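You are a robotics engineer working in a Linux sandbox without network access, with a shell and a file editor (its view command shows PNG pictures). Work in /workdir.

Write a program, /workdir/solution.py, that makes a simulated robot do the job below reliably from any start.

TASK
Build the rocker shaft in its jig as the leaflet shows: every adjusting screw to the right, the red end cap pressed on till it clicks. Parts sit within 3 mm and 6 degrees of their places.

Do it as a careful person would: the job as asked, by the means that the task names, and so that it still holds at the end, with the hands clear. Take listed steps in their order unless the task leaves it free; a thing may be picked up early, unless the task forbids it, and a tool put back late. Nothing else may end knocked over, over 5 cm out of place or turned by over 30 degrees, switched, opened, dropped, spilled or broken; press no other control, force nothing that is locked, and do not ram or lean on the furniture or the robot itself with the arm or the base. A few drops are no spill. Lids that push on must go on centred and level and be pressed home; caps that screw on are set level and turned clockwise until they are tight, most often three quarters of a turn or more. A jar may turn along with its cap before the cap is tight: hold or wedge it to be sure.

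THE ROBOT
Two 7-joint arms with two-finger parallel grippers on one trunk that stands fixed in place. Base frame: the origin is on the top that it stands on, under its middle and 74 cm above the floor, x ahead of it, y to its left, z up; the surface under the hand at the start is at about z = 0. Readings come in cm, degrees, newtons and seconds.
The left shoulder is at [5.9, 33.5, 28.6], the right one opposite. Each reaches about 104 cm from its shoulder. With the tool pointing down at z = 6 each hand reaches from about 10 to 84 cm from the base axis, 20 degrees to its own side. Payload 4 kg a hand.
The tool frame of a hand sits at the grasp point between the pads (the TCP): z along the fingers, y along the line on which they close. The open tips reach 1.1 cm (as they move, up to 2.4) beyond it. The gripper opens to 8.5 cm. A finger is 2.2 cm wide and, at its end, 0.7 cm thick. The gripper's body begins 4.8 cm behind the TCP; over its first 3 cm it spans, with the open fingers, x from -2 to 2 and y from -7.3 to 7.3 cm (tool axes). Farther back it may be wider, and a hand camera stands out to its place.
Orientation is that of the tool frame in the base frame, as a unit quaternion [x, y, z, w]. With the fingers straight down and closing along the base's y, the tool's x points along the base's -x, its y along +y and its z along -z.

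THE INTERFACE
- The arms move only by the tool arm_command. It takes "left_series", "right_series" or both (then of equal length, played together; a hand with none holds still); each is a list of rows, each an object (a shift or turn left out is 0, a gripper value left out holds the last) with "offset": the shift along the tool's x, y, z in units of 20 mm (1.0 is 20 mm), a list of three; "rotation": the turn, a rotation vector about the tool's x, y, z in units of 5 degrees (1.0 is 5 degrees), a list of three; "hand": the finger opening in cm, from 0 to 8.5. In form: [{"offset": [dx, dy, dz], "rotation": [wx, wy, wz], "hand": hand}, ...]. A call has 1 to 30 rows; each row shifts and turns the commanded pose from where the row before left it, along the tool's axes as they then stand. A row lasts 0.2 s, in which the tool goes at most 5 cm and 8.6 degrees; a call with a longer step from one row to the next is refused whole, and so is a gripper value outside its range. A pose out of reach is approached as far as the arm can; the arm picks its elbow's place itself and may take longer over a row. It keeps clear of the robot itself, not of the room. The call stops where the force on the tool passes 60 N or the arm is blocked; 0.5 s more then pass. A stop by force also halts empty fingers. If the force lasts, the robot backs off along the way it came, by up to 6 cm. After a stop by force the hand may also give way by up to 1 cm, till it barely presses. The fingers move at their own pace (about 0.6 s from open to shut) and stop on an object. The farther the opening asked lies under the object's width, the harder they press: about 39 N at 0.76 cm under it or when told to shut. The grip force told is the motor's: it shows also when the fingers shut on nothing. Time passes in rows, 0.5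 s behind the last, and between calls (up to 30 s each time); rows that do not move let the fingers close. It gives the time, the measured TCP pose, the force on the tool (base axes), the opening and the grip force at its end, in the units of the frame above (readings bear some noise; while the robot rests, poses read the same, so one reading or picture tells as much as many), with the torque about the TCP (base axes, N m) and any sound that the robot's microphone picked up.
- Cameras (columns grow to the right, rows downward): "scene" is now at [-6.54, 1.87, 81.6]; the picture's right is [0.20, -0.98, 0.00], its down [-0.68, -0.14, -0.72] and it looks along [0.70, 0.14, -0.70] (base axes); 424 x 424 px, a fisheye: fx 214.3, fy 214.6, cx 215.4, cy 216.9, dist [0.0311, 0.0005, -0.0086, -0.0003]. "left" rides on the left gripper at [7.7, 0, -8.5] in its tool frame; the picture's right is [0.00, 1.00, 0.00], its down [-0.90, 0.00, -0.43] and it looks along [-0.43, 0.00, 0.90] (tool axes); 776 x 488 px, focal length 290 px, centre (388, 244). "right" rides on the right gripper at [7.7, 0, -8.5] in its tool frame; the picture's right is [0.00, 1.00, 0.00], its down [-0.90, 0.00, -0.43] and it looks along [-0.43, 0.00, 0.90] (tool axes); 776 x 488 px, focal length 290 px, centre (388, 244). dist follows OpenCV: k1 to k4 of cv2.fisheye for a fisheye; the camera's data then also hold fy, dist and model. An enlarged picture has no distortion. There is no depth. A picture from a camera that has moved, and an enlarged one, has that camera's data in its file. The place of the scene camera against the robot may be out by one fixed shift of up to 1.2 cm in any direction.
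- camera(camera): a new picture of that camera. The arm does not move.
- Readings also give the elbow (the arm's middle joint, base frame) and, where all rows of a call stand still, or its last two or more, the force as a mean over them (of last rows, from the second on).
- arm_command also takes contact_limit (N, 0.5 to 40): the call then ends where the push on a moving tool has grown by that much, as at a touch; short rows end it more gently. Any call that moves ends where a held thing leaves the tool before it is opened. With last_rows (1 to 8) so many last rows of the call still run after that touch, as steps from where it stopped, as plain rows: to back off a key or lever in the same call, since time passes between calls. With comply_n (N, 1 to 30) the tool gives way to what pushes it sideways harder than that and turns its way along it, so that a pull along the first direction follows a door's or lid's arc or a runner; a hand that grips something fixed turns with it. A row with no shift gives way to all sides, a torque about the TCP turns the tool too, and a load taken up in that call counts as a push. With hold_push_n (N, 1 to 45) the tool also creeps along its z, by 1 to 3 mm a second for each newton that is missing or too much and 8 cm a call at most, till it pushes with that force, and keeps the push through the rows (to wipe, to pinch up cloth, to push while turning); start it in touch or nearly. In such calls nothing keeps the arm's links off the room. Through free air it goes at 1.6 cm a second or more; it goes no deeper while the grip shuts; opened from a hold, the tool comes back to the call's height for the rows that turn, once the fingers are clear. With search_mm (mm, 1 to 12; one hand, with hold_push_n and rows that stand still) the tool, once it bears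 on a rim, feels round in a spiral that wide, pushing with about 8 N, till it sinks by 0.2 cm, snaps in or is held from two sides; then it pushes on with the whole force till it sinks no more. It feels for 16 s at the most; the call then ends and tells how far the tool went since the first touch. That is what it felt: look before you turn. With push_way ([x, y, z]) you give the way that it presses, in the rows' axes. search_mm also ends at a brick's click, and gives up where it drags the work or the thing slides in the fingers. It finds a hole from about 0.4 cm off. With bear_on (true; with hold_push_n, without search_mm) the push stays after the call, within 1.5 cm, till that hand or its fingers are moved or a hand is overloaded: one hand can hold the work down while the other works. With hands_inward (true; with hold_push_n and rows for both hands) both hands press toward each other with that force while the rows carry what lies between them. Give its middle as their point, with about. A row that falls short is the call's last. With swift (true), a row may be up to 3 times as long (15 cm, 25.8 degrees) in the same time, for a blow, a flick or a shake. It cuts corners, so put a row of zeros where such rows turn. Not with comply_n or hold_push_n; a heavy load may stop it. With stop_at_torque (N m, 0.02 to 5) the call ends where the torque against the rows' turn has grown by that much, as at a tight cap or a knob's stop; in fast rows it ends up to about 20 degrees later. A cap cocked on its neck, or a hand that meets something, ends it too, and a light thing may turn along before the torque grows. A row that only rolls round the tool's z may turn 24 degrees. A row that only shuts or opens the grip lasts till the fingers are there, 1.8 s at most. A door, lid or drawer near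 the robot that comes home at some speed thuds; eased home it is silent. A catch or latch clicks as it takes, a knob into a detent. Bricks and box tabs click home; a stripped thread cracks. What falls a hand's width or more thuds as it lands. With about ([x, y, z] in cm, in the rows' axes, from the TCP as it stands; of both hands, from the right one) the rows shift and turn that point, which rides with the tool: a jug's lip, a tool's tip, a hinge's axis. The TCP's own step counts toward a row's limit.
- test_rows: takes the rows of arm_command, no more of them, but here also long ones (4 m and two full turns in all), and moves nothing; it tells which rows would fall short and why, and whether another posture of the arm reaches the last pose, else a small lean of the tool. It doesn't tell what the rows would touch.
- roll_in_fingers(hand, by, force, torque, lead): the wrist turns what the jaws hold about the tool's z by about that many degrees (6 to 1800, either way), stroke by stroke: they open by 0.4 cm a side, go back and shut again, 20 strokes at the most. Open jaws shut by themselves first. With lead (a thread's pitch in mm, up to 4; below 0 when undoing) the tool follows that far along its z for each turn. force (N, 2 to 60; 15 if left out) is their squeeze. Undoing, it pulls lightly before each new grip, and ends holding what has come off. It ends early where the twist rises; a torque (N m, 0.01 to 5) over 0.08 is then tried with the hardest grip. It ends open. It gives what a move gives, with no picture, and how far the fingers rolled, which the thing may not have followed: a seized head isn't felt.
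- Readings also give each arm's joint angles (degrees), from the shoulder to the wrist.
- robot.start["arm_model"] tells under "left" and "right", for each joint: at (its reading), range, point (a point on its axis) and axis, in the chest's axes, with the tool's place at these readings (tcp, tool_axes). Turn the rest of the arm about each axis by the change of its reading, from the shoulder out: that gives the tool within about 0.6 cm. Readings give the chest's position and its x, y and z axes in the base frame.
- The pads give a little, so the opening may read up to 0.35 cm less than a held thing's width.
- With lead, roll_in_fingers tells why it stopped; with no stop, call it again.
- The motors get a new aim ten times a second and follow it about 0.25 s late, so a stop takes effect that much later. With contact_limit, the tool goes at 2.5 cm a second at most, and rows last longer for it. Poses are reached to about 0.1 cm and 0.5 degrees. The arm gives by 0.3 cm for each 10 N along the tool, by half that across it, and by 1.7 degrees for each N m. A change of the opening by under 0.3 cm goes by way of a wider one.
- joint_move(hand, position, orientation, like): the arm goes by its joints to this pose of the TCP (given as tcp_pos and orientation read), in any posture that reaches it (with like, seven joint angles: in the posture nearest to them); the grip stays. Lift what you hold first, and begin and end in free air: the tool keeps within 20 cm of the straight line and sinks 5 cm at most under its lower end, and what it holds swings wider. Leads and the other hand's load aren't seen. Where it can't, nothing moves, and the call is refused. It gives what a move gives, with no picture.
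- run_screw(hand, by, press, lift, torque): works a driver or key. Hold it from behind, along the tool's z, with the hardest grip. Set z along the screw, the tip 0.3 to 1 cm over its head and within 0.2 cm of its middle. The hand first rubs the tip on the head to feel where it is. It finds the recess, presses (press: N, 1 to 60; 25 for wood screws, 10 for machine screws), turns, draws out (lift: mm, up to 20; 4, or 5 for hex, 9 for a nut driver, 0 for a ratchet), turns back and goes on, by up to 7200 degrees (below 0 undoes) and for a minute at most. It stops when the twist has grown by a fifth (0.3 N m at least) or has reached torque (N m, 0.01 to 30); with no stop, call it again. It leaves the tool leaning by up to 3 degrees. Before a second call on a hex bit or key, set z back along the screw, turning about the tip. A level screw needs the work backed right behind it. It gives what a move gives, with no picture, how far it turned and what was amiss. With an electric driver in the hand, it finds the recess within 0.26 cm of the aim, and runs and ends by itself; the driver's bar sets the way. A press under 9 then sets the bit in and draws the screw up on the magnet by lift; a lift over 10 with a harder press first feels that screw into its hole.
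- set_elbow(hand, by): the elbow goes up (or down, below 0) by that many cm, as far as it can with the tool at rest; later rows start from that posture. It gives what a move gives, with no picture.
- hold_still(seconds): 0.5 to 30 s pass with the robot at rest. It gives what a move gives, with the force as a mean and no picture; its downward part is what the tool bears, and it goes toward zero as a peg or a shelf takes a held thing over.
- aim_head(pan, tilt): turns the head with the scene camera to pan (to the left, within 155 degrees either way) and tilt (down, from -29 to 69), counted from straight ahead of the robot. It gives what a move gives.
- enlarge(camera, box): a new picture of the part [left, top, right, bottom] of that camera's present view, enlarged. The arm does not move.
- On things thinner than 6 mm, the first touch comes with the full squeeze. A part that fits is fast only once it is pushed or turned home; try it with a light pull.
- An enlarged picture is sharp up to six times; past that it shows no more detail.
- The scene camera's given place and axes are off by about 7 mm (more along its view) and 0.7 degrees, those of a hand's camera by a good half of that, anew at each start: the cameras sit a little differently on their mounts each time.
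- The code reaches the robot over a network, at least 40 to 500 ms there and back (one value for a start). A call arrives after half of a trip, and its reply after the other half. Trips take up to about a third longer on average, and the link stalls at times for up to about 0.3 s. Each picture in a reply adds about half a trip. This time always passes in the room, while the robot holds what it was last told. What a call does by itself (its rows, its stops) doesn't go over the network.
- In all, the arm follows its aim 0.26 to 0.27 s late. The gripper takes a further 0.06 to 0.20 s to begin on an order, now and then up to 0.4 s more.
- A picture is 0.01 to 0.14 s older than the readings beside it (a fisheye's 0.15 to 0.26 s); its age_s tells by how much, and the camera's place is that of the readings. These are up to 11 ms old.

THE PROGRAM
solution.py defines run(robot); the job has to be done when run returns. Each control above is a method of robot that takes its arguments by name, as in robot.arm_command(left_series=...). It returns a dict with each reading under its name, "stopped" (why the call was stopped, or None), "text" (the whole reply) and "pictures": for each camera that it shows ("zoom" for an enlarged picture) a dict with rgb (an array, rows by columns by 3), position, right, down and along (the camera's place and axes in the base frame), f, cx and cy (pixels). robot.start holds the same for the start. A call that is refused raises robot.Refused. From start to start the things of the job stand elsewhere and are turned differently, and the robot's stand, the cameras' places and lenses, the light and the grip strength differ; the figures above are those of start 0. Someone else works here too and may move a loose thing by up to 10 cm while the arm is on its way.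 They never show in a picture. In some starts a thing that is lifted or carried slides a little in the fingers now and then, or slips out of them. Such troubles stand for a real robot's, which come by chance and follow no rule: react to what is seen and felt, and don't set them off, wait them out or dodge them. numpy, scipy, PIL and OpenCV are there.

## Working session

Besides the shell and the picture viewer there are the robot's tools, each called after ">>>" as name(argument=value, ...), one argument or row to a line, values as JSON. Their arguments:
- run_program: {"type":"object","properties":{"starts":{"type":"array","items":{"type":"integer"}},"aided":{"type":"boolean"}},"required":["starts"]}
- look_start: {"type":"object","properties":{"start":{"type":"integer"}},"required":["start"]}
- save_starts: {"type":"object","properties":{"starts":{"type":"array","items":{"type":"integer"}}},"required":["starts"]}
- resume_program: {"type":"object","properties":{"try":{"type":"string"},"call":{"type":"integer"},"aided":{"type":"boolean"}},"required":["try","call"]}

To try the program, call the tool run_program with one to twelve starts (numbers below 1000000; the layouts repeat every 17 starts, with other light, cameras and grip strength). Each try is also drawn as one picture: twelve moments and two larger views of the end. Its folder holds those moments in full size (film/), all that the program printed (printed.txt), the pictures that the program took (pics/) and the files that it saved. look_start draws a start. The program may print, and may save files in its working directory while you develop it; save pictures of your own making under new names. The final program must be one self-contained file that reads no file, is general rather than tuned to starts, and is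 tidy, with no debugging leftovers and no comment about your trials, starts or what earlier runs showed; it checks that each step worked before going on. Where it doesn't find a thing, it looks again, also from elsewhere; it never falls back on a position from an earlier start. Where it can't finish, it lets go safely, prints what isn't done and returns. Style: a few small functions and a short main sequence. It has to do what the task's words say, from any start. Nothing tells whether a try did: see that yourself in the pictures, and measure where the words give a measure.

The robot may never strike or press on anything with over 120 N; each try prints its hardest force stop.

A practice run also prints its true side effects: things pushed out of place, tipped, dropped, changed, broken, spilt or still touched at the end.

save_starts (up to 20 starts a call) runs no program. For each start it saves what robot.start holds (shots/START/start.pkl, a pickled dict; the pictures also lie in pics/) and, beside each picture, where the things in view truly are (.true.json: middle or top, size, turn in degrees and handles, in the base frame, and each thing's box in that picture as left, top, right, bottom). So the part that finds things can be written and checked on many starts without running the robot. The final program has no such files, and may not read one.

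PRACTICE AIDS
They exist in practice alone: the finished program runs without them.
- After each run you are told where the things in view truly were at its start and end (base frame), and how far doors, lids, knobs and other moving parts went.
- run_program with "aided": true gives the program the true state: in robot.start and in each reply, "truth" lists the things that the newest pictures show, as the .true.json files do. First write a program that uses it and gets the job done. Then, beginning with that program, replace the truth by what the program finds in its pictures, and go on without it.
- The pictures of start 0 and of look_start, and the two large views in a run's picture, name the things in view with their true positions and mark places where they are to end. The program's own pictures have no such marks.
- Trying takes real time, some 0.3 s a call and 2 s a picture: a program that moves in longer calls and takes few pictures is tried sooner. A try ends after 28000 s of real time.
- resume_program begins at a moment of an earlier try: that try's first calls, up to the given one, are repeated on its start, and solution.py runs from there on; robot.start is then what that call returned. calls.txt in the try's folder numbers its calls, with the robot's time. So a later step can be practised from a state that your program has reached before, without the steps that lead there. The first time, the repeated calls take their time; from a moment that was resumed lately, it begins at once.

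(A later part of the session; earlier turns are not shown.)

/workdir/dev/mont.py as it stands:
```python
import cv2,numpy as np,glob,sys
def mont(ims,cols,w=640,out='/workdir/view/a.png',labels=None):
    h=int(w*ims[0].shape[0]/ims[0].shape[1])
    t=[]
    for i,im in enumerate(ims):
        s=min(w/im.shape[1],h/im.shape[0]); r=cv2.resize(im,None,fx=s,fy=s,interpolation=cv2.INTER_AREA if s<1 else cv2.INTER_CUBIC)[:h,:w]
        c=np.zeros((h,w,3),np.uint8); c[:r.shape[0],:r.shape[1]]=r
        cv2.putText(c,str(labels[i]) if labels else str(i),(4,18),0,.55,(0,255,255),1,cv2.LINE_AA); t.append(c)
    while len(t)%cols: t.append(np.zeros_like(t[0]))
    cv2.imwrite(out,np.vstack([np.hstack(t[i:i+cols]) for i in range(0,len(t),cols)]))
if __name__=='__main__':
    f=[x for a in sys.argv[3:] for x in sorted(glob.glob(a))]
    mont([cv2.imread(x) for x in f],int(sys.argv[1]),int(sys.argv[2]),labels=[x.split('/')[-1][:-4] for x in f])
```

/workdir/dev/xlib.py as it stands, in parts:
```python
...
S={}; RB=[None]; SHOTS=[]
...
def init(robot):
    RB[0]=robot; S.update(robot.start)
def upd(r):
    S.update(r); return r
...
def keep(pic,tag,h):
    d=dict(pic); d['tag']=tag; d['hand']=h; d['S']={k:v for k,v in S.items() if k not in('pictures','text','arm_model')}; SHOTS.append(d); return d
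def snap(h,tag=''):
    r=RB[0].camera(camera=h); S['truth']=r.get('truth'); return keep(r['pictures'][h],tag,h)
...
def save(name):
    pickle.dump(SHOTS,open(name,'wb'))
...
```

```bash
cd /workdir; grep -v '^go.*\]  \[' $(ls -d runs/* | tail -1)/printed.txt | sed -e "s/'size': \[[^]]*\], //; s/'right_tcp_pos[^]]*\]', //" | cut -c1-330
```

```text
jump right [ 25 -50  38] None [-40.  -8.   2. 101.   0.  88.  12.] [-38.3, -8.2, 3.0, 100.5, 0.5, 87.7, 11.5] [-0.04  0.04 -0.01] 7.3
grip 4 4.03 0.1
grip 0 1.62 38.9
go left [49.6 12.1 33. ] stopped in row 5 (left hand): the held thing left the tool; the comman [ 0.15 -0.33  0.28] [ 0.11 -0.23 -0.  ] [-0.4, -0.6, 0.1] 
TRUTH {'name': 'rocker shaft', 'centre': [49.5, 12.1, 9.1], 'yaw': -98.0, 'tilt': 0, 'foot_top_z': [0.5, 17.7]}
['time_s: 27.2', 'left_tcp_pos: [31.23, 3.54, 15.34]', 'left_force: [-0.5, 0.3, -0.2]', 'left_width: 0.0', 'left_grasp_force: 27.1', 'right_force: [0.2, 0.3, 0.8]', 'right_width: 8.52', 'right_grasp_force: 0.0']
TRUTH {'name': 'rocker shaft', 'centre': [49.5, 12.1, 9.1], 'yaw': -98.0, 'tilt': 0, 'foot_top_z': [0.5, 17.7]}
grip 4 4.0 0.0
TRUTH {'name': 'rocker shaft', 'centre': [49.5, 12.1, 9.1], 'yaw': -98.0, 'tilt': 0, 'foot_top_z': [0.5, 17.7]}
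===== thrust washer
jump left [ 36.8 -16.6  33. ] None [ 58.  40.  -1.  44.   0.  96. 122.] [57.6, 40.2, -0.8, 43.9, 0.3, 95.9, 121.7] [ 0.   -0.03 -0.03] 3.6
grip 4.2 4.2 0.0
grip 0 2.78 39.1
jump left [30.95  3.97 30.  ] None [ 49.  11.  -0.  95.  -0.  73. 131.] [45.5, 11.3, -4.1, 95.2, 0.6, 73.5, 130.1] [-0.01  0.02 -0.02] 3.4
TRUTH {'name': 'thrust washer', 'centre': [30.9, 4.0, 20.7], 'yaw': -121.0, 'tilt': 0, 'foot_top_z': [20.5, 20.9]}
['time_s: 59.5', 'left_tcp_pos: [30.9, 4.02, 14.23]', 'left_force: [0.2, 0.5, -0.5]', 'left_width: 2.74', 'left_grasp_force: 38.8', 'right_force: [1.0, 0.0, 0.1]', 'right_width: 8.52', 'right_grasp_force: 0.0']
TRUTH {'name': 'thrust washer', 'centre': [30.9, 4.0, 12.4], 'yaw': -121.0, 'tilt': 0, 'foot_top_z': [12.2, 12.6]}
grip 3.2 3.18 0.1
['time_s: 61.2', 'left_tcp_pos: [30.92, 4.01, 14.24]', 'left_force: [-0.4, 0.6, 0.2]', 'left_mean force: [0.04, 0.22, 0.03]', 'left_width: 3.18', 'left_grasp_force: 0.1', 'right_force: [0.0, 0.2, -0.1]', 'right_mean force: [-0.02, 0.07, -0.34]', 'right_width: 8.52', 'right_grasp_force: 0.1']
['time_s: 62.5', 'left_tcp_pos: [30.92, 4.01, 14.24]', 'left_force: [0.0, 0.0, 0.3]', 'left_mean force: [0.15, 0.11, -0.06]', 'left_width: 3.18', 'left_grasp_force: 0.0', 'right_force: [0.2, 0.0, -0.8]', 'right_mean force: [-0.11, -0.11, 0.06]', 'right_width: 8.52', 'right_grasp_force: 0.0']
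TRUTH {'name': 'thrust washer', 'centre': [30.9, 4.1, 4.2], 'yaw': -118.0, 'tilt': 0, 'foot_top_z': [4.0, 4.4]}
TRUTH {'name': 'rocker shaft', 'centre': [49.5, 12.1, 9.1], 'yaw': -98.0, 'tilt': 0, 'foot_top_z': [0.5, 17.7]}
===== inlet rocker
jump left [39.109 19.321 33.   ] None [ 19.   7.  -3.  95.   0.  78. 166.] [19.1, 7.1, -3.2, 94.6, 0.2, 78.4, 166.3] [0.04 0.06 0.03] 3.5
grip 4.1 4.09 0.1
grip 0 2.52 38.7
jump left [30.95  3.97 30.  ] None [  47.   11.   -3.   95.    1.   73. -140.] [48.1, 11.1, -1.3, 95.5, 0.4, 73.4, -139.5] [ 0.01  0.05 -0.03] 16.6
TRUTH {'name': 'inlet rocker', 'centre': [30.9, 4.5, 20.8], 'yaw': -90.0, 'tilt': 0, 'foot_top_z': [20.0, 21.6]}
['time_s: 105.8', 'left_tcp_pos: [30.9, 3.96, 14.3]', 'left_force: [-0.3, -0.1, 0.1]', 'left_width: 2.52', 'left_grasp_force: 38.4', 'right_force: [-0.3, -0.4, 0.5]', 'right_width: 8.52', 'right_grasp_force: 0.1']
TRUTH {'name': 'inlet rocker', 'centre': [30.9, 4.4, 12.6], 'yaw': -90.0, 'tilt': 0, 'foot_top_z': [11.8, 13.4]}
grip 3.1 3.04 0.0
['time_s: 107.7', 'left_tcp_pos: [30.93, 3.91, 14.41]', 'left_force: [-1.0, 0.1, 2.7]', 'left_mean force: [-2.16, 0.29, 1.81]', 'left_width: 3.04', 'left_grasp_force: 0.0', 'right_force: [-0.5, 0.6, 0.1]', 'right_mean force: [-0.06, -0.03, 0.15]', 'right_width: 8.52', 'right_grasp_force: 0.2']
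['time_s: 109.0', 'left_tcp_pos: [30.93, 3.91, 14.41]', 'left_force: [-0.7, -0.3, 3.0]', 'left_mean force: [-0.71, 0.11, 2.31]', 'left_width: 3.04', 'left_grasp_force: 0.0', 'right_force: [-0.2, 0.1, -0.3]', 'right_mean force: [-0.19, 0.31, 0.03]', 'right_width: 8.52', 'right_grasp_force: 0.1']
TRUTH {'name': 'inlet rocker', 'centre': [30.6, 4.4, 5.2], 'yaw': -90.0, 'tilt': 0, 'foot_top_z': [4.4, 6.0]}
TRUTH {'name': 'rocker shaft', 'centre': [49.5, 12.1, 9.1], 'yaw': -98.0, 'tilt': 0, 'foot_top_z': [0.5, 17.7]}
===== rocker pedestal
jump left [36.062 29.237 33.   ] None [  6.  -1.  -0. 103.  -0.  78. 160.] [6.2, -0.7, -0.5, 103.0, -0.2, 77.4, 160.3] [ 0.05 -0.03  0.  ] 16.8
grip 5.3 5.35 0.1
grip 0 3.83 39.2
jump left [33.25  3.97 30.  ] None [ 47.  13.  -0.  93.   0.  74. 133.] [48.1, 13.2, 1.9, 92.6, -0.4, 74.3, 133.6] [ 0.05 -0.04  0.01] 3.5
TRUTH {'name': 'rocker pedestal', 'centre': [31.7, 4.0, 21.1], 'yaw': -90.0, 'tilt': 0, 'foot_top_z': [20.1, 22.1]}
['time_s: 153.5', 'left_tcp_pos: [33.2, 3.87, 14.27]', 'left_force: [0.4, -0.1, -0.3]', 'left_width: 3.83', 'left_grasp_force: 39.1', 'right_force: [-0.3, -0.1, 0.7]', 'right_width: 8.52', 'right_grasp_force: 0.1']
TRUTH {'name': 'rocker pedestal', 'centre': [31.8, 3.9, 12.7], 'yaw': -90.0, 'tilt': 0, 'foot_top_z': [11.7, 13.8]}
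grip 4.3 4.3 0.0
['time_s: 155.0', 'left_tcp_pos: [33.21, 3.86, 14.3]', 'left_force: [0.1, -1.0, 0.6]', 'left_mean force: [-0.08, 0.03, -0.7]', 'left_width: 4.3', 'left_grasp_force: 0.0', 'right_force: [0.3, -0.2, -0.1]', 'right_mean force: [-0.02, -0.22, 0.22]', 'right_width: 8.52', 'right_grasp_force: 0.0']
['time_s: 156.3', 'left_tcp_pos: [33.21, 3.86, 14.29]', 'left_force: [1.1, 0.6, -1.1]', 'left_mean force: [0.08, 0.22, 0.07]', 'left_width: 4.3', 'left_grasp_force: 0.2', 'right_force: [-0.3, -0.1, 0.6]', 'right_mean force: [-0.12, 0.3, 0.05]', 'right_width: 8.52', 'right_grasp_force: 0.0']
TRUTH {'name': 'rocker pedestal', 'centre': [31.3, 2.4, 7.0], 'yaw': -57.0, 'tilt': 20, 'foot_top_z': [5.1, 8.8]}
TRUTH {'name': 'rocker shaft', 'centre': [49.5, 12.1, 9.1], 'yaw': -98.0, 'tilt': 0, 'foot_top_z': [0.5, 17.7]}
===== exhaust rocker
jump left [25 50 38] None [-35.  -8.   6. 101.   1.  88.  41.] [-30.1, -8.6, 10.0, 100.8, 1.4, 87.6, 39.9] [-0.04  0.02 -0.01] 6.4
jump right [ 23.169 -17.938  33.   ] None [ 37. -11.  -3. 112.  -1.  79. 149.] [37.0, -11.0, -3.1, 111.9, -0.5, 78.9, 148.9] [ 0.04 -0.04 -0.03] 7.9
grip 4.1 4.12 0.1
grip 0 2.54 39.4
jump right [30.95  3.97 30.  ] None [  55.   20.   -2.   84.    1.   77. -146.] [54.3, 19.6, -2.1, 83.9, 0.7, 76.6, -146.3] [ 0.   -0.02 -0.06] 13.1
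TRUTH {'name': 'exhaust rocker', 'centre': [31.0, 4.1, 20.8], 'yaw': -90.0, 'tilt': 0, 'foot_top_z': [20.0, 21.6]}
['time_s: 210.2', 'left_tcp_pos: [25.0, 50.0, 38.01]', 'left_force: [-0.6, -0.2, 0.1]', 'left_width: 4.3', 'left_grasp_force: 0.1', 'right_force: [-1.2, -0.3, 1.7]', 'right_width: 2.54', 'right_grasp_force: 38.8']
TRUTH {'name': 'exhaust rocker', 'centre': [30.9, 4.2, 12.5], 'yaw': -90.0, 'tilt': 0, 'foot_top_z': [11.7, 13.3]}
grip 3.1 3.11 0.0
['time_s: 211.9', 'left_tcp_pos: [25.0, 50.0, 38.01]', 'left_force: [0.2, -0.4, 0.0]', 'left_mean force: [0.06, 0.13, -0.02]', 'left_width: 4.3', 'left_grasp_force: 0.1', 'right_force: [-2.3, -0.5, 3.6]', 'right_mean force: [-2.6, -0.47, 3.77]', 'right_width: 3.11', 'right_grasp_force: 0.0']
['time_s: 213.2', 'left_tcp_pos: [25.0, 50.0, 38.01]', 'left_force: [-0.2, 0.5, 0.7]', 'left_mean force: [0.01, -0.24, 0.03]', 'left_width: 4.3', 'left_grasp_force: 0.0', 'right_force: [-1.9, -0.7, 4.6]', 'right_mean force: [-2.44, -0.38, 4.3]', 'right_width: 3.11', 'right_grasp_force: 0.0']
TRUTH {'name': 'exhaust rocker', 'centre': [23.5, -0.9, 1.0], 'yaw': 90.0, 'tilt': 9, 'foot_top_z': [-0.3, 2.2]}
TRUTH {'name': 'rocker shaft', 'centre': [49.5, 12.1, 9.1], 'yaw': -98.0, 'tilt': 0, 'foot_top_z': [0.5, 17.7]}
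===== spacer tube
jump right [ 25 -50  38] None [-35.  -8.   6. 101.   1.  88.  41.] [-31.2, -8.5, 8.7, 100.7, 1.5, 87.6, 39.8] [-0.01 -0.03  0.01] 11.1
jump left [51.5 21.  33. ] None [ 13.  22.  -3.  75.   1.  83. 164.] [11.0, 22.4, -5.6, 74.3, 2.1, 83.4, 163.5] [ 0.02 -0.01  0.  ] 7.2
grip 3.7 3.68 0.1
grip 0 2.26 38.9
jump left [30.95  3.97 30.  ] None [ 49.  11.  -0.  95.  -0.  73. 131.] [47.0, 11.3, -2.6, 95.2, 0.6, 73.6, 130.5] [ 0.   -0.04 -0.03] 3.2
TRUTH {'name': 'spacer tube', 'centre': [31.1, 4.1, 21.0], 'yaw': -46.0, 'tilt': 0, 'foot_top_z': [19.9, 22.1]}
['time_s: 257.7', 'left_tcp_pos: [30.9, 4.05, 14.26]', 'left_force: [-0.3, 1.3, -0.2]', 'left_width: 2.26', 'left_grasp_force: 38.5', 'right_force: [-0.3, 0.0, -1.0]', 'right_width: 3.15', 'right_grasp_force: 0.1']
TRUTH {'name': 'spacer tube', 'centre': [31.0, 4.1, 12.6], 'yaw': -46.0, 'tilt': 0, 'foot_top_z': [11.5, 13.7]}
grip 2.7 2.67 0.0
['time_s: 259.4', 'left_tcp_pos: [30.91, 4.05, 14.29]', 'left_force: [0.5, -0.2, 0.3]', 'left_mean force: [-0.23, 0.04, 0.05]', 'left_width: 2.67', 'left_grasp_force: 0.0', 'right_force: [-0.1, 0.7, -0.9]', 'right_mean force: [0.28, -0.13, 0.37]', 'right_width: 3.15', 'right_grasp_force: 0.1']
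['time_s: 260.7', 'left_tcp_pos: [30.91, 4.05, 14.28]', 'left_force: [-0.2, -0.2, -0.2]', 'left_mean force: [-0.28, -0.29, -0.21]', 'left_width: 2.67', 'left_grasp_force: 0.0', 'right_force: [-0.8, 0.3, 0.2]', 'right_mean force: [0.15, -0.04, 0.0]', 'right_width: 3.15', 'right_grasp_force: 0.1']
TRUTH {'name': 'spacer tube', 'centre': [31.0, 4.1, 7.1], 'yaw': -47.0, 'tilt': 0, 'foot_top_z': [6.0, 8.2]}
TRUTH {'name': 'rocker shaft', 'centre': [49.5, 12.1, 9.1], 'yaw': -98.0, 'tilt': 0, 'foot_top_z': [0.5, 17.7]}
===== inlet rocker
jump left [25 50 38] None [-35.  -8.   6. 101.   1.  88.  41.] [-33.2, -8.4, 7.5, 100.7, 1.0, 87.6, 40.6] [-0.02  0.01 -0.03] 6.3
jump right [21.095 22.784 33.   ] None [74. 39. -3. 46.  2. 95. 38.] [73.1, 39.5, -4.1, 45.5, 2.6, 95.4, 37.9] [-0.    0.02 -0.06] 5.7
grip 4.1 4.16 0.0
grip 0 2.51 39.1
jump right [30.95  3.97 30.  ] None [56. 19. -0. 84.  0. 77. 34.] [55.9, 19.3, -0.1, 84.1, 0.1, 76.5, 34.2] [-0.07 -0.07  0.04] 2.8
TRUTH {'name': 'inlet rocker', 'centre': [30.9, 4.4, 20.9], 'yaw': -90.0, 'tilt': 0, 'foot_top_z': [20.1, 21.7]}
['time_s: 299.1', 'left_tcp_pos: [24.99, 49.99, 38.0]', 'left_force: [-0.2, -0.2, -0.3]', 'left_width: 2.67', 'left_grasp_force: 0.0', 'right_force: [-0.2, -0.1, 1.7]', 'right_width: 2.51', 'right_grasp_force: 39.1']
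TRUTH {'name': 'inlet rocker', 'centre': [30.9, 4.4, 12.6], 'yaw': -90.0, 'tilt': 0, 'foot_top_z': [11.8, 13.4]}
grip 3.1 3.01 0.1
['time_s: 300.9', 'left_tcp_pos: [24.99, 49.99, 38.0]', 'left_force: [0.2, 0.8, -0.4]', 'left_mean force: [0.01, -0.06, -0.15]', 'left_width: 2.67', 'left_grasp_force: 0.0', 'right_force: [-3.5, -1.0, 5.3]', 'right_mean force: [-3.61, -0.11, 4.51]', 'right_width: 3.01', 'right_grasp_force: 0.1']
['time_s: 302.1', 'left_tcp_pos: [24.99, 49.99, 38.0]', 'left_force: [0.5, -1.0, 0.0]', 'left_mean force: [-0.07, 0.18, -0.07]', 'left_width: 2.67', 'left_grasp_force: 0.0', 'right_force: [-2.6, -0.4, 4.4]', 'right_mean force: [-3.98, -0.29, 4.47]', 'right_width: 3.01', 'right_grasp_force: 0.1']
TRUTH {'name': 'inlet rocker', 'centre': [30.5, 4.4, 5.2], 'yaw': -90.0, 'tilt': 0, 'foot_top_z': [4.4, 6.0]}
TRUTH {'name': 'rocker shaft', 'centre': [49.5, 12.1, 9.1], 'yaw': -98.0, 'tilt': 0, 'foot_top_z': [0.5, 17.7]}
===== rocker pedestal
jump right [16.555  2.237 33.   ] None [73.  8. -1. 93.  0. 78. 93.] [73.1, 8.0, -0.1, 93.5, 0.0, 78.3, 92.9] [-0.02  0.01  0.01] 4.7
grip 5.3 5.35 0.1
grip 0 3.8 38.6
jump right [33.25  3.97 30.  ] None [ 53.  21.  -1.  81.   0.  77. 126.] [52.2, 21.4, -1.8, 81.1, 0.7, 77.6, 126.1] [ 0.03 -0.04 -0.02] 3.0
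TRUTH {'name': 'rocker pedestal', 'centre': [31.7, 3.9, 21.0], 'yaw': -90.0, 'tilt': 0, 'foot_top_z': [20.0, 22.0]}
['time_s: 334.2', 'left_tcp_pos: [24.99, 49.99, 38.0]', 'left_force: [-0.2, -0.2, -0.1]', 'left_width: 2.67', 'left_grasp_force: 0.0', 'right_force: [1.1, -0.5, -1.1]', 'right_width: 3.8', 'right_grasp_force: 38.9']
TRUTH {'name': 'rocker pedestal', 'centre': [31.7, 3.9, 12.6], 'yaw': -90.0, 'tilt': 0, 'foot_top_z': [11.6, 13.6]}
grip 4.3 4.27 0.0
['time_s: 335.8', 'left_tcp_pos: [24.99, 49.99, 38.0]', 'left_force: [-0.2, -1.1, 0.4]', 'left_mean force: [-0.23, -0.01, -0.03]', 'left_width: 2.67', 'left_grasp_force: 0.0', 'right_force: [-0.9, 0.1, 0.2]', 'right_mean force: [0.02, 0.09, -0.03]', 'right_width: 4.27', 'right_grasp_force: 0.0']
['time_s: 337.0', 'left_tcp_pos: [24.99, 49.99, 38.0]', 'left_force: [-0.4, -0.9, -0.2]', 'left_mean force: [0.1, 0.02, 0.12]', 'left_width: 2.67', 'left_grasp_force: 0.0', 'right_force: [0.1, 0.0, 0.6]', 'right_mean force: [0.15, 0.14, 0.06]', 'right_width: 4.27', 'right_grasp_force: 0.1']
TRUTH {'name': 'rocker pedestal', 'centre': [33.0, 3.6, 6.2], 'yaw': -90.0, 'tilt': 90, 'foot_top_z': [4.0, 8.4]}
TRUTH {'name': 'rocker shaft', 'centre': [49.5, 12.1, 9.1], 'yaw': -98.0, 'tilt': 0, 'foot_top_z': [0.5, 17.7]}
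===== exhaust rocker
jump right [ 25 -50  38] None [-35.  -8.   6. 101.   1.  88.  41.] [-33.9, -8.5, 6.9, 100.8, 0.9, 87.5, 40.7] [-0.05 -0.03 -0.04] 6.0
refused left [ 12.35  -22.964  33.   ] it found no way there; nothing moved
jump left [ 12.35  -22.964  33.   ] None [  86.   36.    5.   51.   -3.   93. -161.] [86.1, 36.3, 6.3, 51.1, -3.9, 92.9, -160.0] [-0.03 -0.04 -0.06] 11.3
grip 4.1 4.11 0.1
grip 0 0.0 25.3
jump left [30.95  3.97 30.  ] None [  47.   11.   -3.   95.    1.   73. -140.] [49.3, 11.0, 0.3, 95.4, -0.1, 73.5, -138.8] [-0.01  0.01  0.06] 4.8
TRUTH {'name': 'exhaust rocker', 'centre': [23.5, -0.9, 1.0], 'yaw': 91.0, 'tilt': 9, 'foot_top_z': [-0.3, 2.2]}
['time_s: 382.7', 'left_tcp_pos: [30.98, 3.96, 14.22]', 'left_force: [-0.1, 0.3, -0.4]', 'left_width: 0.0', 'left_grasp_force: 24.8', 'right_force: [-0.1, 0.5, -0.2]', 'right_width: 4.27', 'right_grasp_force: 0.0']
TRUTH {'name': 'exhaust rocker', 'centre': [23.5, -0.9, 1.0], 'yaw': 91.0, 'tilt': 9, 'foot_top_z': [-0.3, 2.2]}
grip 3.1 3.03 0.1
['time_s: 384.5', 'left_tcp_pos: [30.77, 3.92, 14.31]', 'left_force: [-5.0, -0.6, 3.1]', 'left_mean force: [-3.44, 0.15, 1.98]', 'left_width: 3.03', 'left_grasp_force: 0.1', 'right_force: [-1.6, -0.8, -0.5]', 'right_mean force: [-0.03, 0.01, 0.05]', 'right_width: 4.27', 'right_grasp_force: 0.0']
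['time_s: 385.7', 'left_tcp_pos: [30.77, 3.92, 14.31]', 'left_force: [-4.1, -0.1, 2.6]', 'left_mean force: [-4.28, -0.43, 3.34]', 'left_width: 3.03', 'left_grasp_force: 0.1', 'right_force: [0.2, -0.5, -0.5]', 'right_mean force: [-0.03, -0.06, -0.1]', 'right_width: 4.27', 'right_grasp_force: 0.1']
TRUTH {'name': 'exhaust rocker', 'centre': [23.5, -0.9, 1.0], 'yaw': 91.0, 'tilt': 9, 'foot_top_z': [-0.3, 2.2]}
TRUTH {'name': 'rocker shaft', 'centre': [49.5, 12.1, 9.1], 'yaw': -98.0, 'tilt': 0, 'foot_top_z': [0.5, 17.7]}
===== thrust washer
jump left [ 35.2 -21.9  33. ] None [ 62.  49.  -0.  27.   0. 104. 118.] [61.5, 49.0, -1.3, 26.7, 0.9, 104.4, 117.9] [-0.03  0.    0.05] 14.7
grip 4.2 4.2 0.1
grip 0 2.82 39.0
jump left [30.95  3.97 30.  ] None [ 49.  11.  -0.  95.  -0.  73. 131.] [46.7, 11.2, -2.8, 95.2, 0.5, 73.7, 130.4] [-0.01  0.04  0.07] 4.1
TRUTH {'name': 'thrust washer', 'centre': [30.9, 3.9, 20.6], 'yaw': -107.0, 'tilt': 1, 'foot_top_z': [20.4, 20.9]}
['time_s: 428.8', 'left_tcp_pos: [30.9, 3.88, 14.16]', 'left_force: [0.0, 0.7, -0.1]', 'left_width: 2.82', 'left_grasp_force: 39.3', 'right_force: [-0.7, 0.0, -0.2]', 'right_width: 4.27', 'right_grasp_force: 0.1']
TRUTH {'name': 'thrust washer', 'centre': [30.9, 3.9, 12.2], 'yaw': -107.0, 'tilt': 1, 'foot_top_z': [11.9, 12.4]}
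grip 3.2 3.15 0.1
['time_s: 430.6', 'left_tcp_pos: [30.91, 3.88, 14.19]', 'left_force: [0.1, 0.3, -0.6]', 'left_mean force: [0.06, 0.14, -0.22]', 'left_width: 3.15', 'left_grasp_force: 0.1', 'right_force: [0.9, 0.7, 0.3]', 'right_mean force: [0.16, -0.23, 0.09]', 'right_width: 4.27', 'right_grasp_force: 0.1']
['time_s: 431.9', 'left_tcp_pos: [30.91, 3.88, 14.19]', 'left_force: [0.4, -0.4, 0.1]', 'left_mean force: [0.18, 0.03, 0.19]', 'left_width: 3.15', 'left_grasp_force: 0.1', 'right_force: [-0.6, -0.2, -0.5]', 'right_mean force: [-0.17, 0.24, -0.11]', 'right_width: 4.27', 'right_grasp_force: 0.2']
TRUTH {'name': 'thrust washer', 'centre': [30.7, 4.1, 4.2], 'yaw': -119.0, 'tilt': 0, 'foot_top_z': [4.0, 4.4]}
TRUTH {'name': 'rocker shaft', 'centre': [49.5, 12.1, 9.1], 'yaw': -98.0, 'tilt': 0, 'foot_top_z': [0.5, 17.7]}
===== end cap
jump left [30.1 -8.8 33. ] None [ 59.  24.  -1.  72.   1.  84. 120.] [58.7, 24.0, -1.8, 71.8, 0.7, 84.4, 119.6] [ 0.01  0.01 -0.06] 2.8
grip 4.1 4.07 0.1
grip 0 2.55 38.8
jump left [30.95  3.97 30.  ] None [ 49.  11.  -0.  95.  -0.  73. 131.] [47.9, 11.2, -1.4, 95.2, 0.2, 73.7, 130.7] [ 0.   -0.01  0.05] 2.2
TRUTH {'name': 'end cap', 'centre': [30.9, 4.0, 20.6], 'yaw': -116.0, 'tilt': 0, 'foot_top_z': [19.9, 21.3]}
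['time_s: 460.4', 'left_tcp_pos: [30.93, 4.04, 14.24]', 'left_force: [0.4, 0.0, 0.4]', 'left_width: 2.55', 'left_grasp_force: 39.2', 'right_force: [-0.5, 0.3, -0.4]', 'right_width: 4.27', 'right_grasp_force: 0.2']
TRUTH {'name': 'end cap', 'centre': [30.9, 4.0, 12.2], 'yaw': -116.0, 'tilt': 0, 'foot_top_z': [11.5, 12.9]}
grip 3.1 3.05 0.1
['time_s: 462.2', 'left_tcp_pos: [30.94, 4.02, 14.28]', 'left_force: [-0.6, 0.7, 0.3]', 'left_mean force: [-0.18, 0.04, 0.0]', 'left_width: 3.05', 'left_grasp_force: 0.1', 'right_force: [0.3, 0.8, 0.5]', 'right_mean force: [0.0, 0.15, 0.15]', 'right_width: 4.27', 'right_grasp_force: 0.1']
['time_s: 463.5', 'left_tcp_pos: [30.94, 4.02, 14.27]', 'left_force: [0.1, 0.3, 0.6]', 'left_mean force: [-0.07, 0.16, 0.15]', 'left_width: 3.05', 'left_grasp_force: 0.0', 'right_force: [-0.4, 0.6, -0.2]', 'right_mean force: [0.2, -0.02, 0.06]', 'right_width: 4.27', 'right_grasp_force: 0.0']
TRUTH {'name': 'end cap', 'centre': [20.0, 4.5, 0.7], 'yaw': -117.0, 'tilt': 180, 'foot_top_z': [0.0, 1.4]}
TRUTH {'name': 'rocker shaft', 'centre': [49.5, 12.1, 9.1], 'yaw': -98.0, 'tilt': 0, 'foot_top_z': [0.5, 17.7]}
```

```bash
cd /workdir; grep -A8 'refused left' runs/008_start0/printed.txt | cut -c1-200; head -14 runs/008_start0/printed.txt | cut -c1-200; grep -i -c 'sound\|thud\|click' runs/008_start0/printed.txt; python3 - <<'EOF'
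import sys; sys.path.insert(0,'dev')
from vis import *
D=pickle.load(open('runs/008_start0/x3.pkl','rb'))
D=[p for p in D if not p['tag'].startswith('after')][:20]
mont([p['rgb'][...,::-1] for p in D],4,490,labels=[f"{i} {p['tag']}" for i,p in enumerate(D)])
EOF
```

```text
refused left [ 12.35  -22.964  33.   ] it found no way there; nothing moved
jump left [ 12.35  -22.964  33.   ] None [  86.   36.    5.   51.   -3.   93. -161.] [86.1, 36.3, 6.3, 51.1, -3.9, 92.9, -160.0] [-0.03 -0.04 -0.06] 11.3
grip 4.1 4.11 0.1
go left [ 12.35  -22.964   8.   ]  [-0.02 -0.14 16.  ] [ 0.16 -0.02  0.2 ] [-0.8, 0.5, 0.5] 
go left [ 12.35  -22.964   6.6  ]  [-0.04 -0.15 17.2 ] [ 0.16 -0.02  0.2 ] [0.7, -0.8, 0.2] 
go left [ 12.35  -22.964   5.6  ]  [-0.02 -0.16 18.08] [ 0.16 -0.02  0.2 ] [-0.3, -0.4, 0.6] 
go left [ 12.35  -22.964   3.6  ]  [-0.01 -0.16 19.98] [0.18 0.15 0.2 ] [-0.2, -0.6, -0.1] 
go left [ 12.35  -22.964   2.6  ]  [-0.01 -0.16 20.99] [ 0.16 -0.02  0.2 ] [-0.2, 0.7, 0.5] 
grip 0 0.0 25.3
jump right [ 25 -50  38] None [-40.  -8.   2. 101.   0.  88.  12.] [-38.3, -8.2, 3.0, 100.5, 0.5, 87.7, 11.5] [-0.04  0.04 -0.01] 7.3
go left [49.6 12.1 26. ]  [ 0.02 -0.01 -0.1 ] [-0.11  0.23  0.  ] [0.0, 0.0, -0.4] 
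grip 4 4.03 0.1
go left [49.6 12.1 16.5]  [ 0.03 -0.05  0.17] [-0.11  0.11  0.  ] [0.6, 0.8, 0.9] 
go left [49.6 12.1 15.5]  [-0.01 -0.05 -0.04] [0.   0.11 0.  ] [-0.2, 0.4, 0.9] 
grip 0 1.62 38.9
go left [49.6 12.1 33. ] stopped in row 5 (left hand): the held thing left the tool; the comman [ 0.15 -0.33  0.28] [ 0.11 -0.23 -0.  ] [-0.4, -0.6, 0.1] 
go left [27.95  3.97 33.  ]  [ 0.27 -0.13 -0.17] [ 0.   -0.34  0.  ] [-1.0, -0.1, 0.1] 
go left [27.95  3.97 20.  ]  [ 0.28 -0.23 -0.2 ] [-0.11 -0.11  0.  ] [0.0, -0.1, 0.2] 
go left [30.95  3.97 21.  ]  [ 0.24 -0.16 -0.14] [ 0.11  0.   -0.  ] [0.1, 0.0, -1.1] 
go left [30.95  3.97 20.  ]  [ 0.16 -0.27 -0.28] [ 0.11 -0.11 -0.  ] [-0.9, -0.2, 0.0] 
TRUTH {'name': 'rocker shaft', 'centre': [49.5, 12.1, 9.1], 'size': [2.4, 2.4, 17.2], 'yaw': -98.0, 'tilt': 0, 'foot_top_z': [0.5, 17.7]}
go left [30.95  3.97 15.5 ]  [ 0.28 -0.43 -0.16] [ 0.   -0.11  0.  ] [-0.5, 0.3, -0.2] 
['time_s: 27.2', 'left_tcp_pos: [31.23, 3.54, 15.34]', 'left_force: [-0.5, 0.3, -0.2]', 'left_width: 0.0', 'left_grasp_force: 27.1', 'right_tcp_pos: [24.98, -49.95, 37.98]', 'right_force: [0.2, 0.3, 0
0
```

View /workdir/view/a.png

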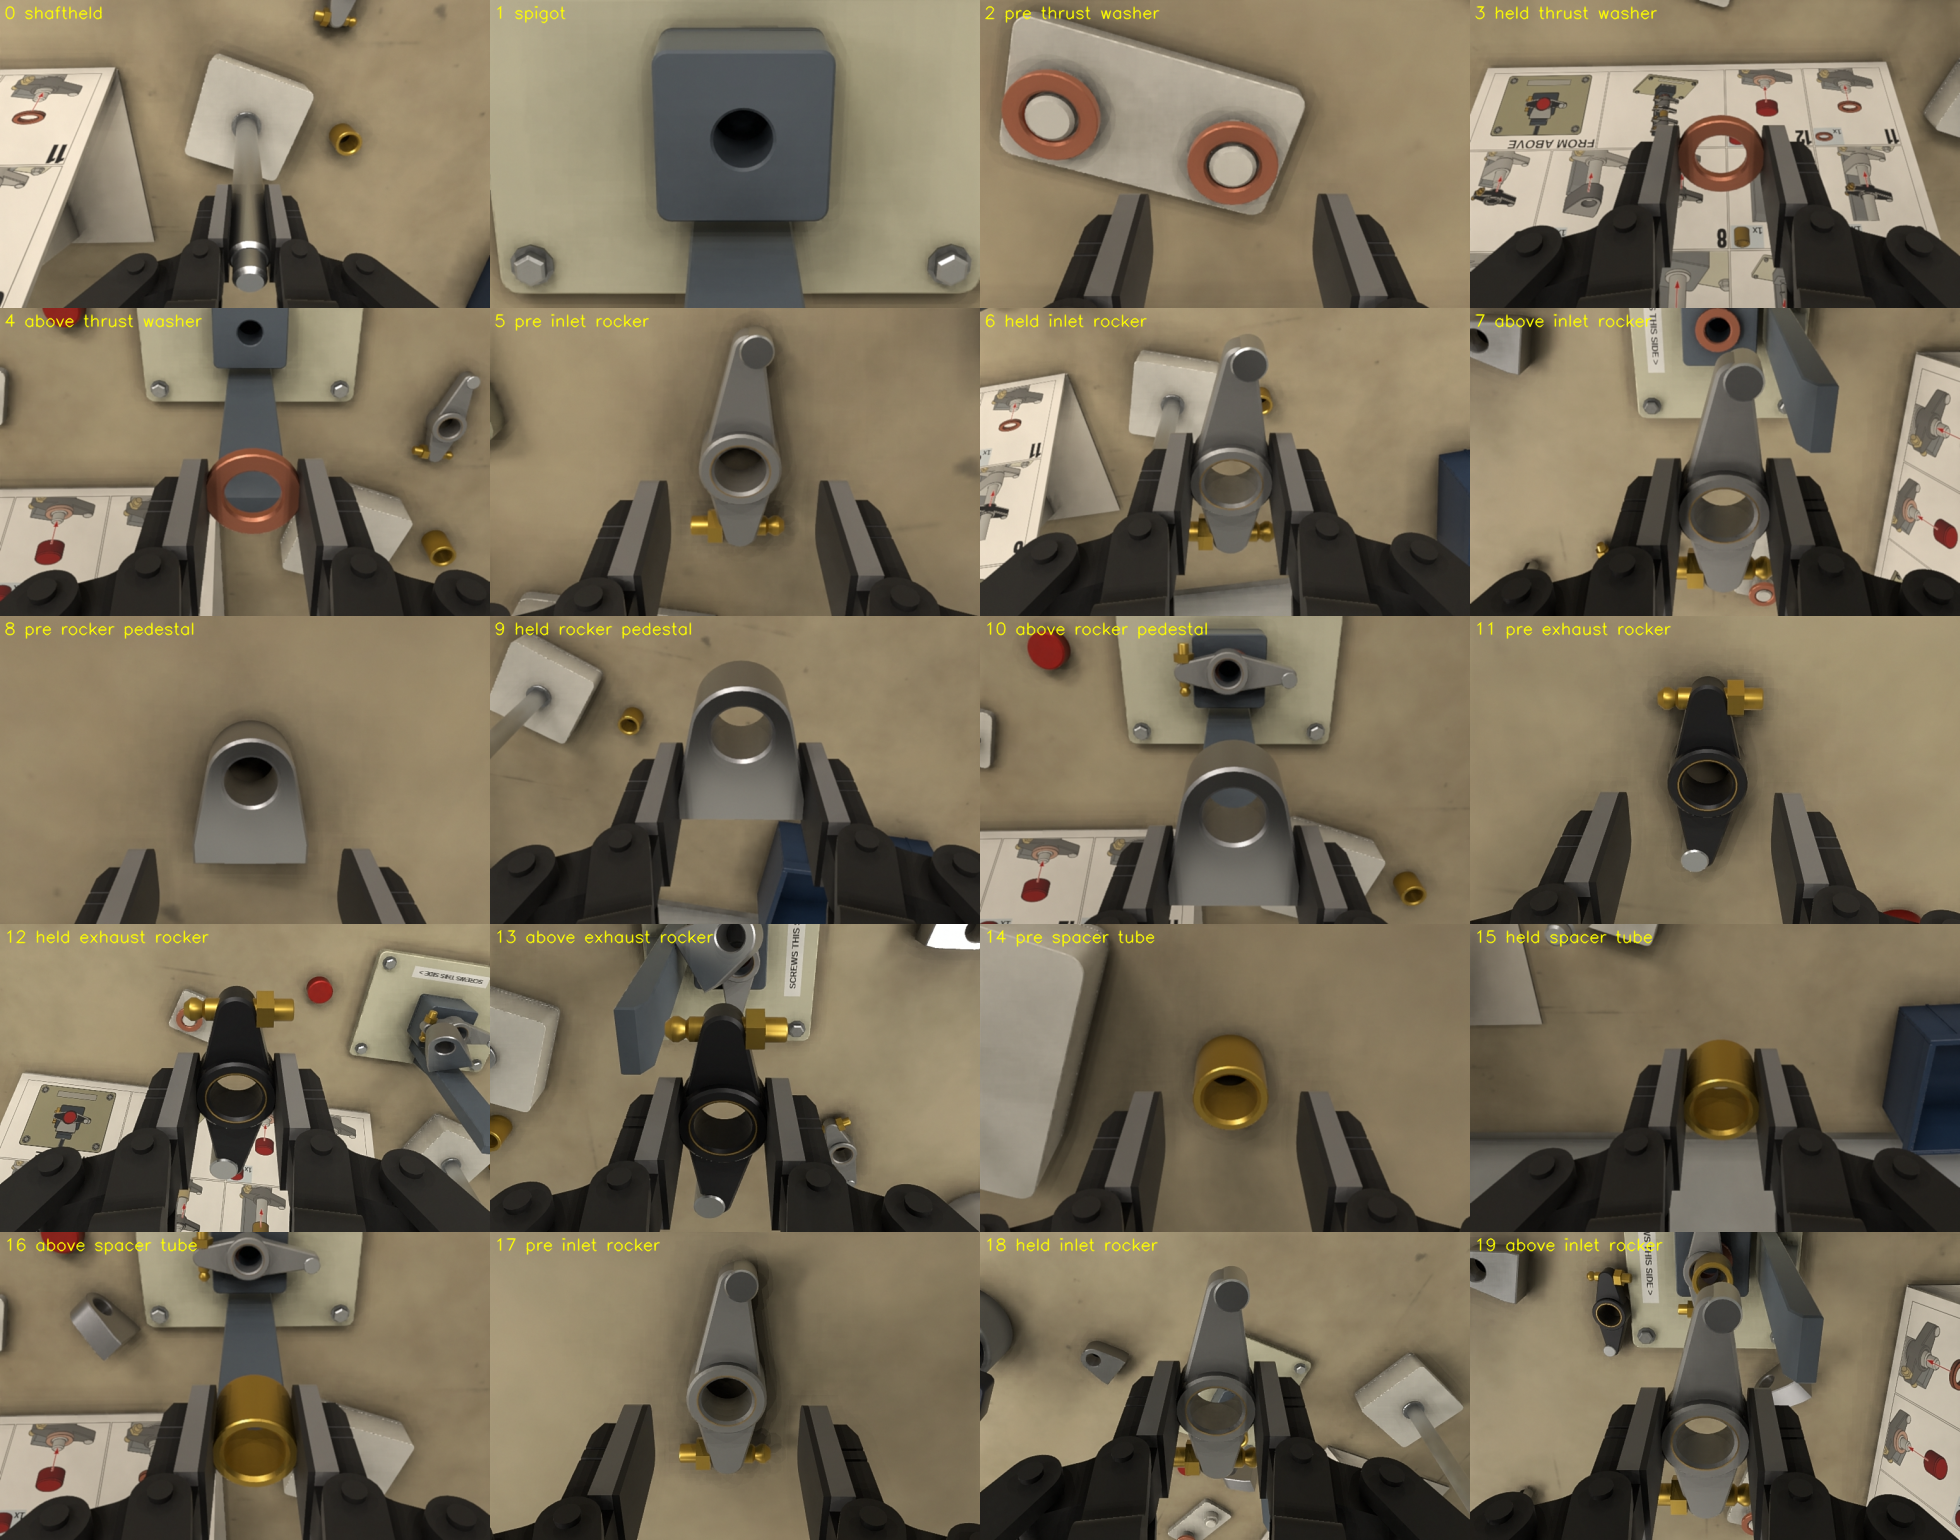

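```bash
cd /workdir; cat > dev/x5.py <<'EOF'
def run(robot):
    init(robot)
    upd(robot.aim_head(pan=0,tilt=69))
    r=robot.camera(camera='scene'); keep(r['pictures']['scene'],'scene','scene'); tr=list(r['truth'])
    for v in (-48,48):
        for u in (-96,0,96):
            r=robot.enlarge(camera='scene',box=[215+u-50,217+v-50,215+u+50,217+v+50]); keep(r['pictures']['zoom'],'tile','scene'); tr+=r['truth']
    for h in ('left','right'):
        snap(h,'start'); tr+=S['truth']
    SHOTS.append(list({(t['name'],tuple(t['centre'])):t for t in tr}.values()))
    save('x5.pkl')
EOF
cat dev/xlib.py dev/x5.py > solution.py
```

```text
(no output)
```

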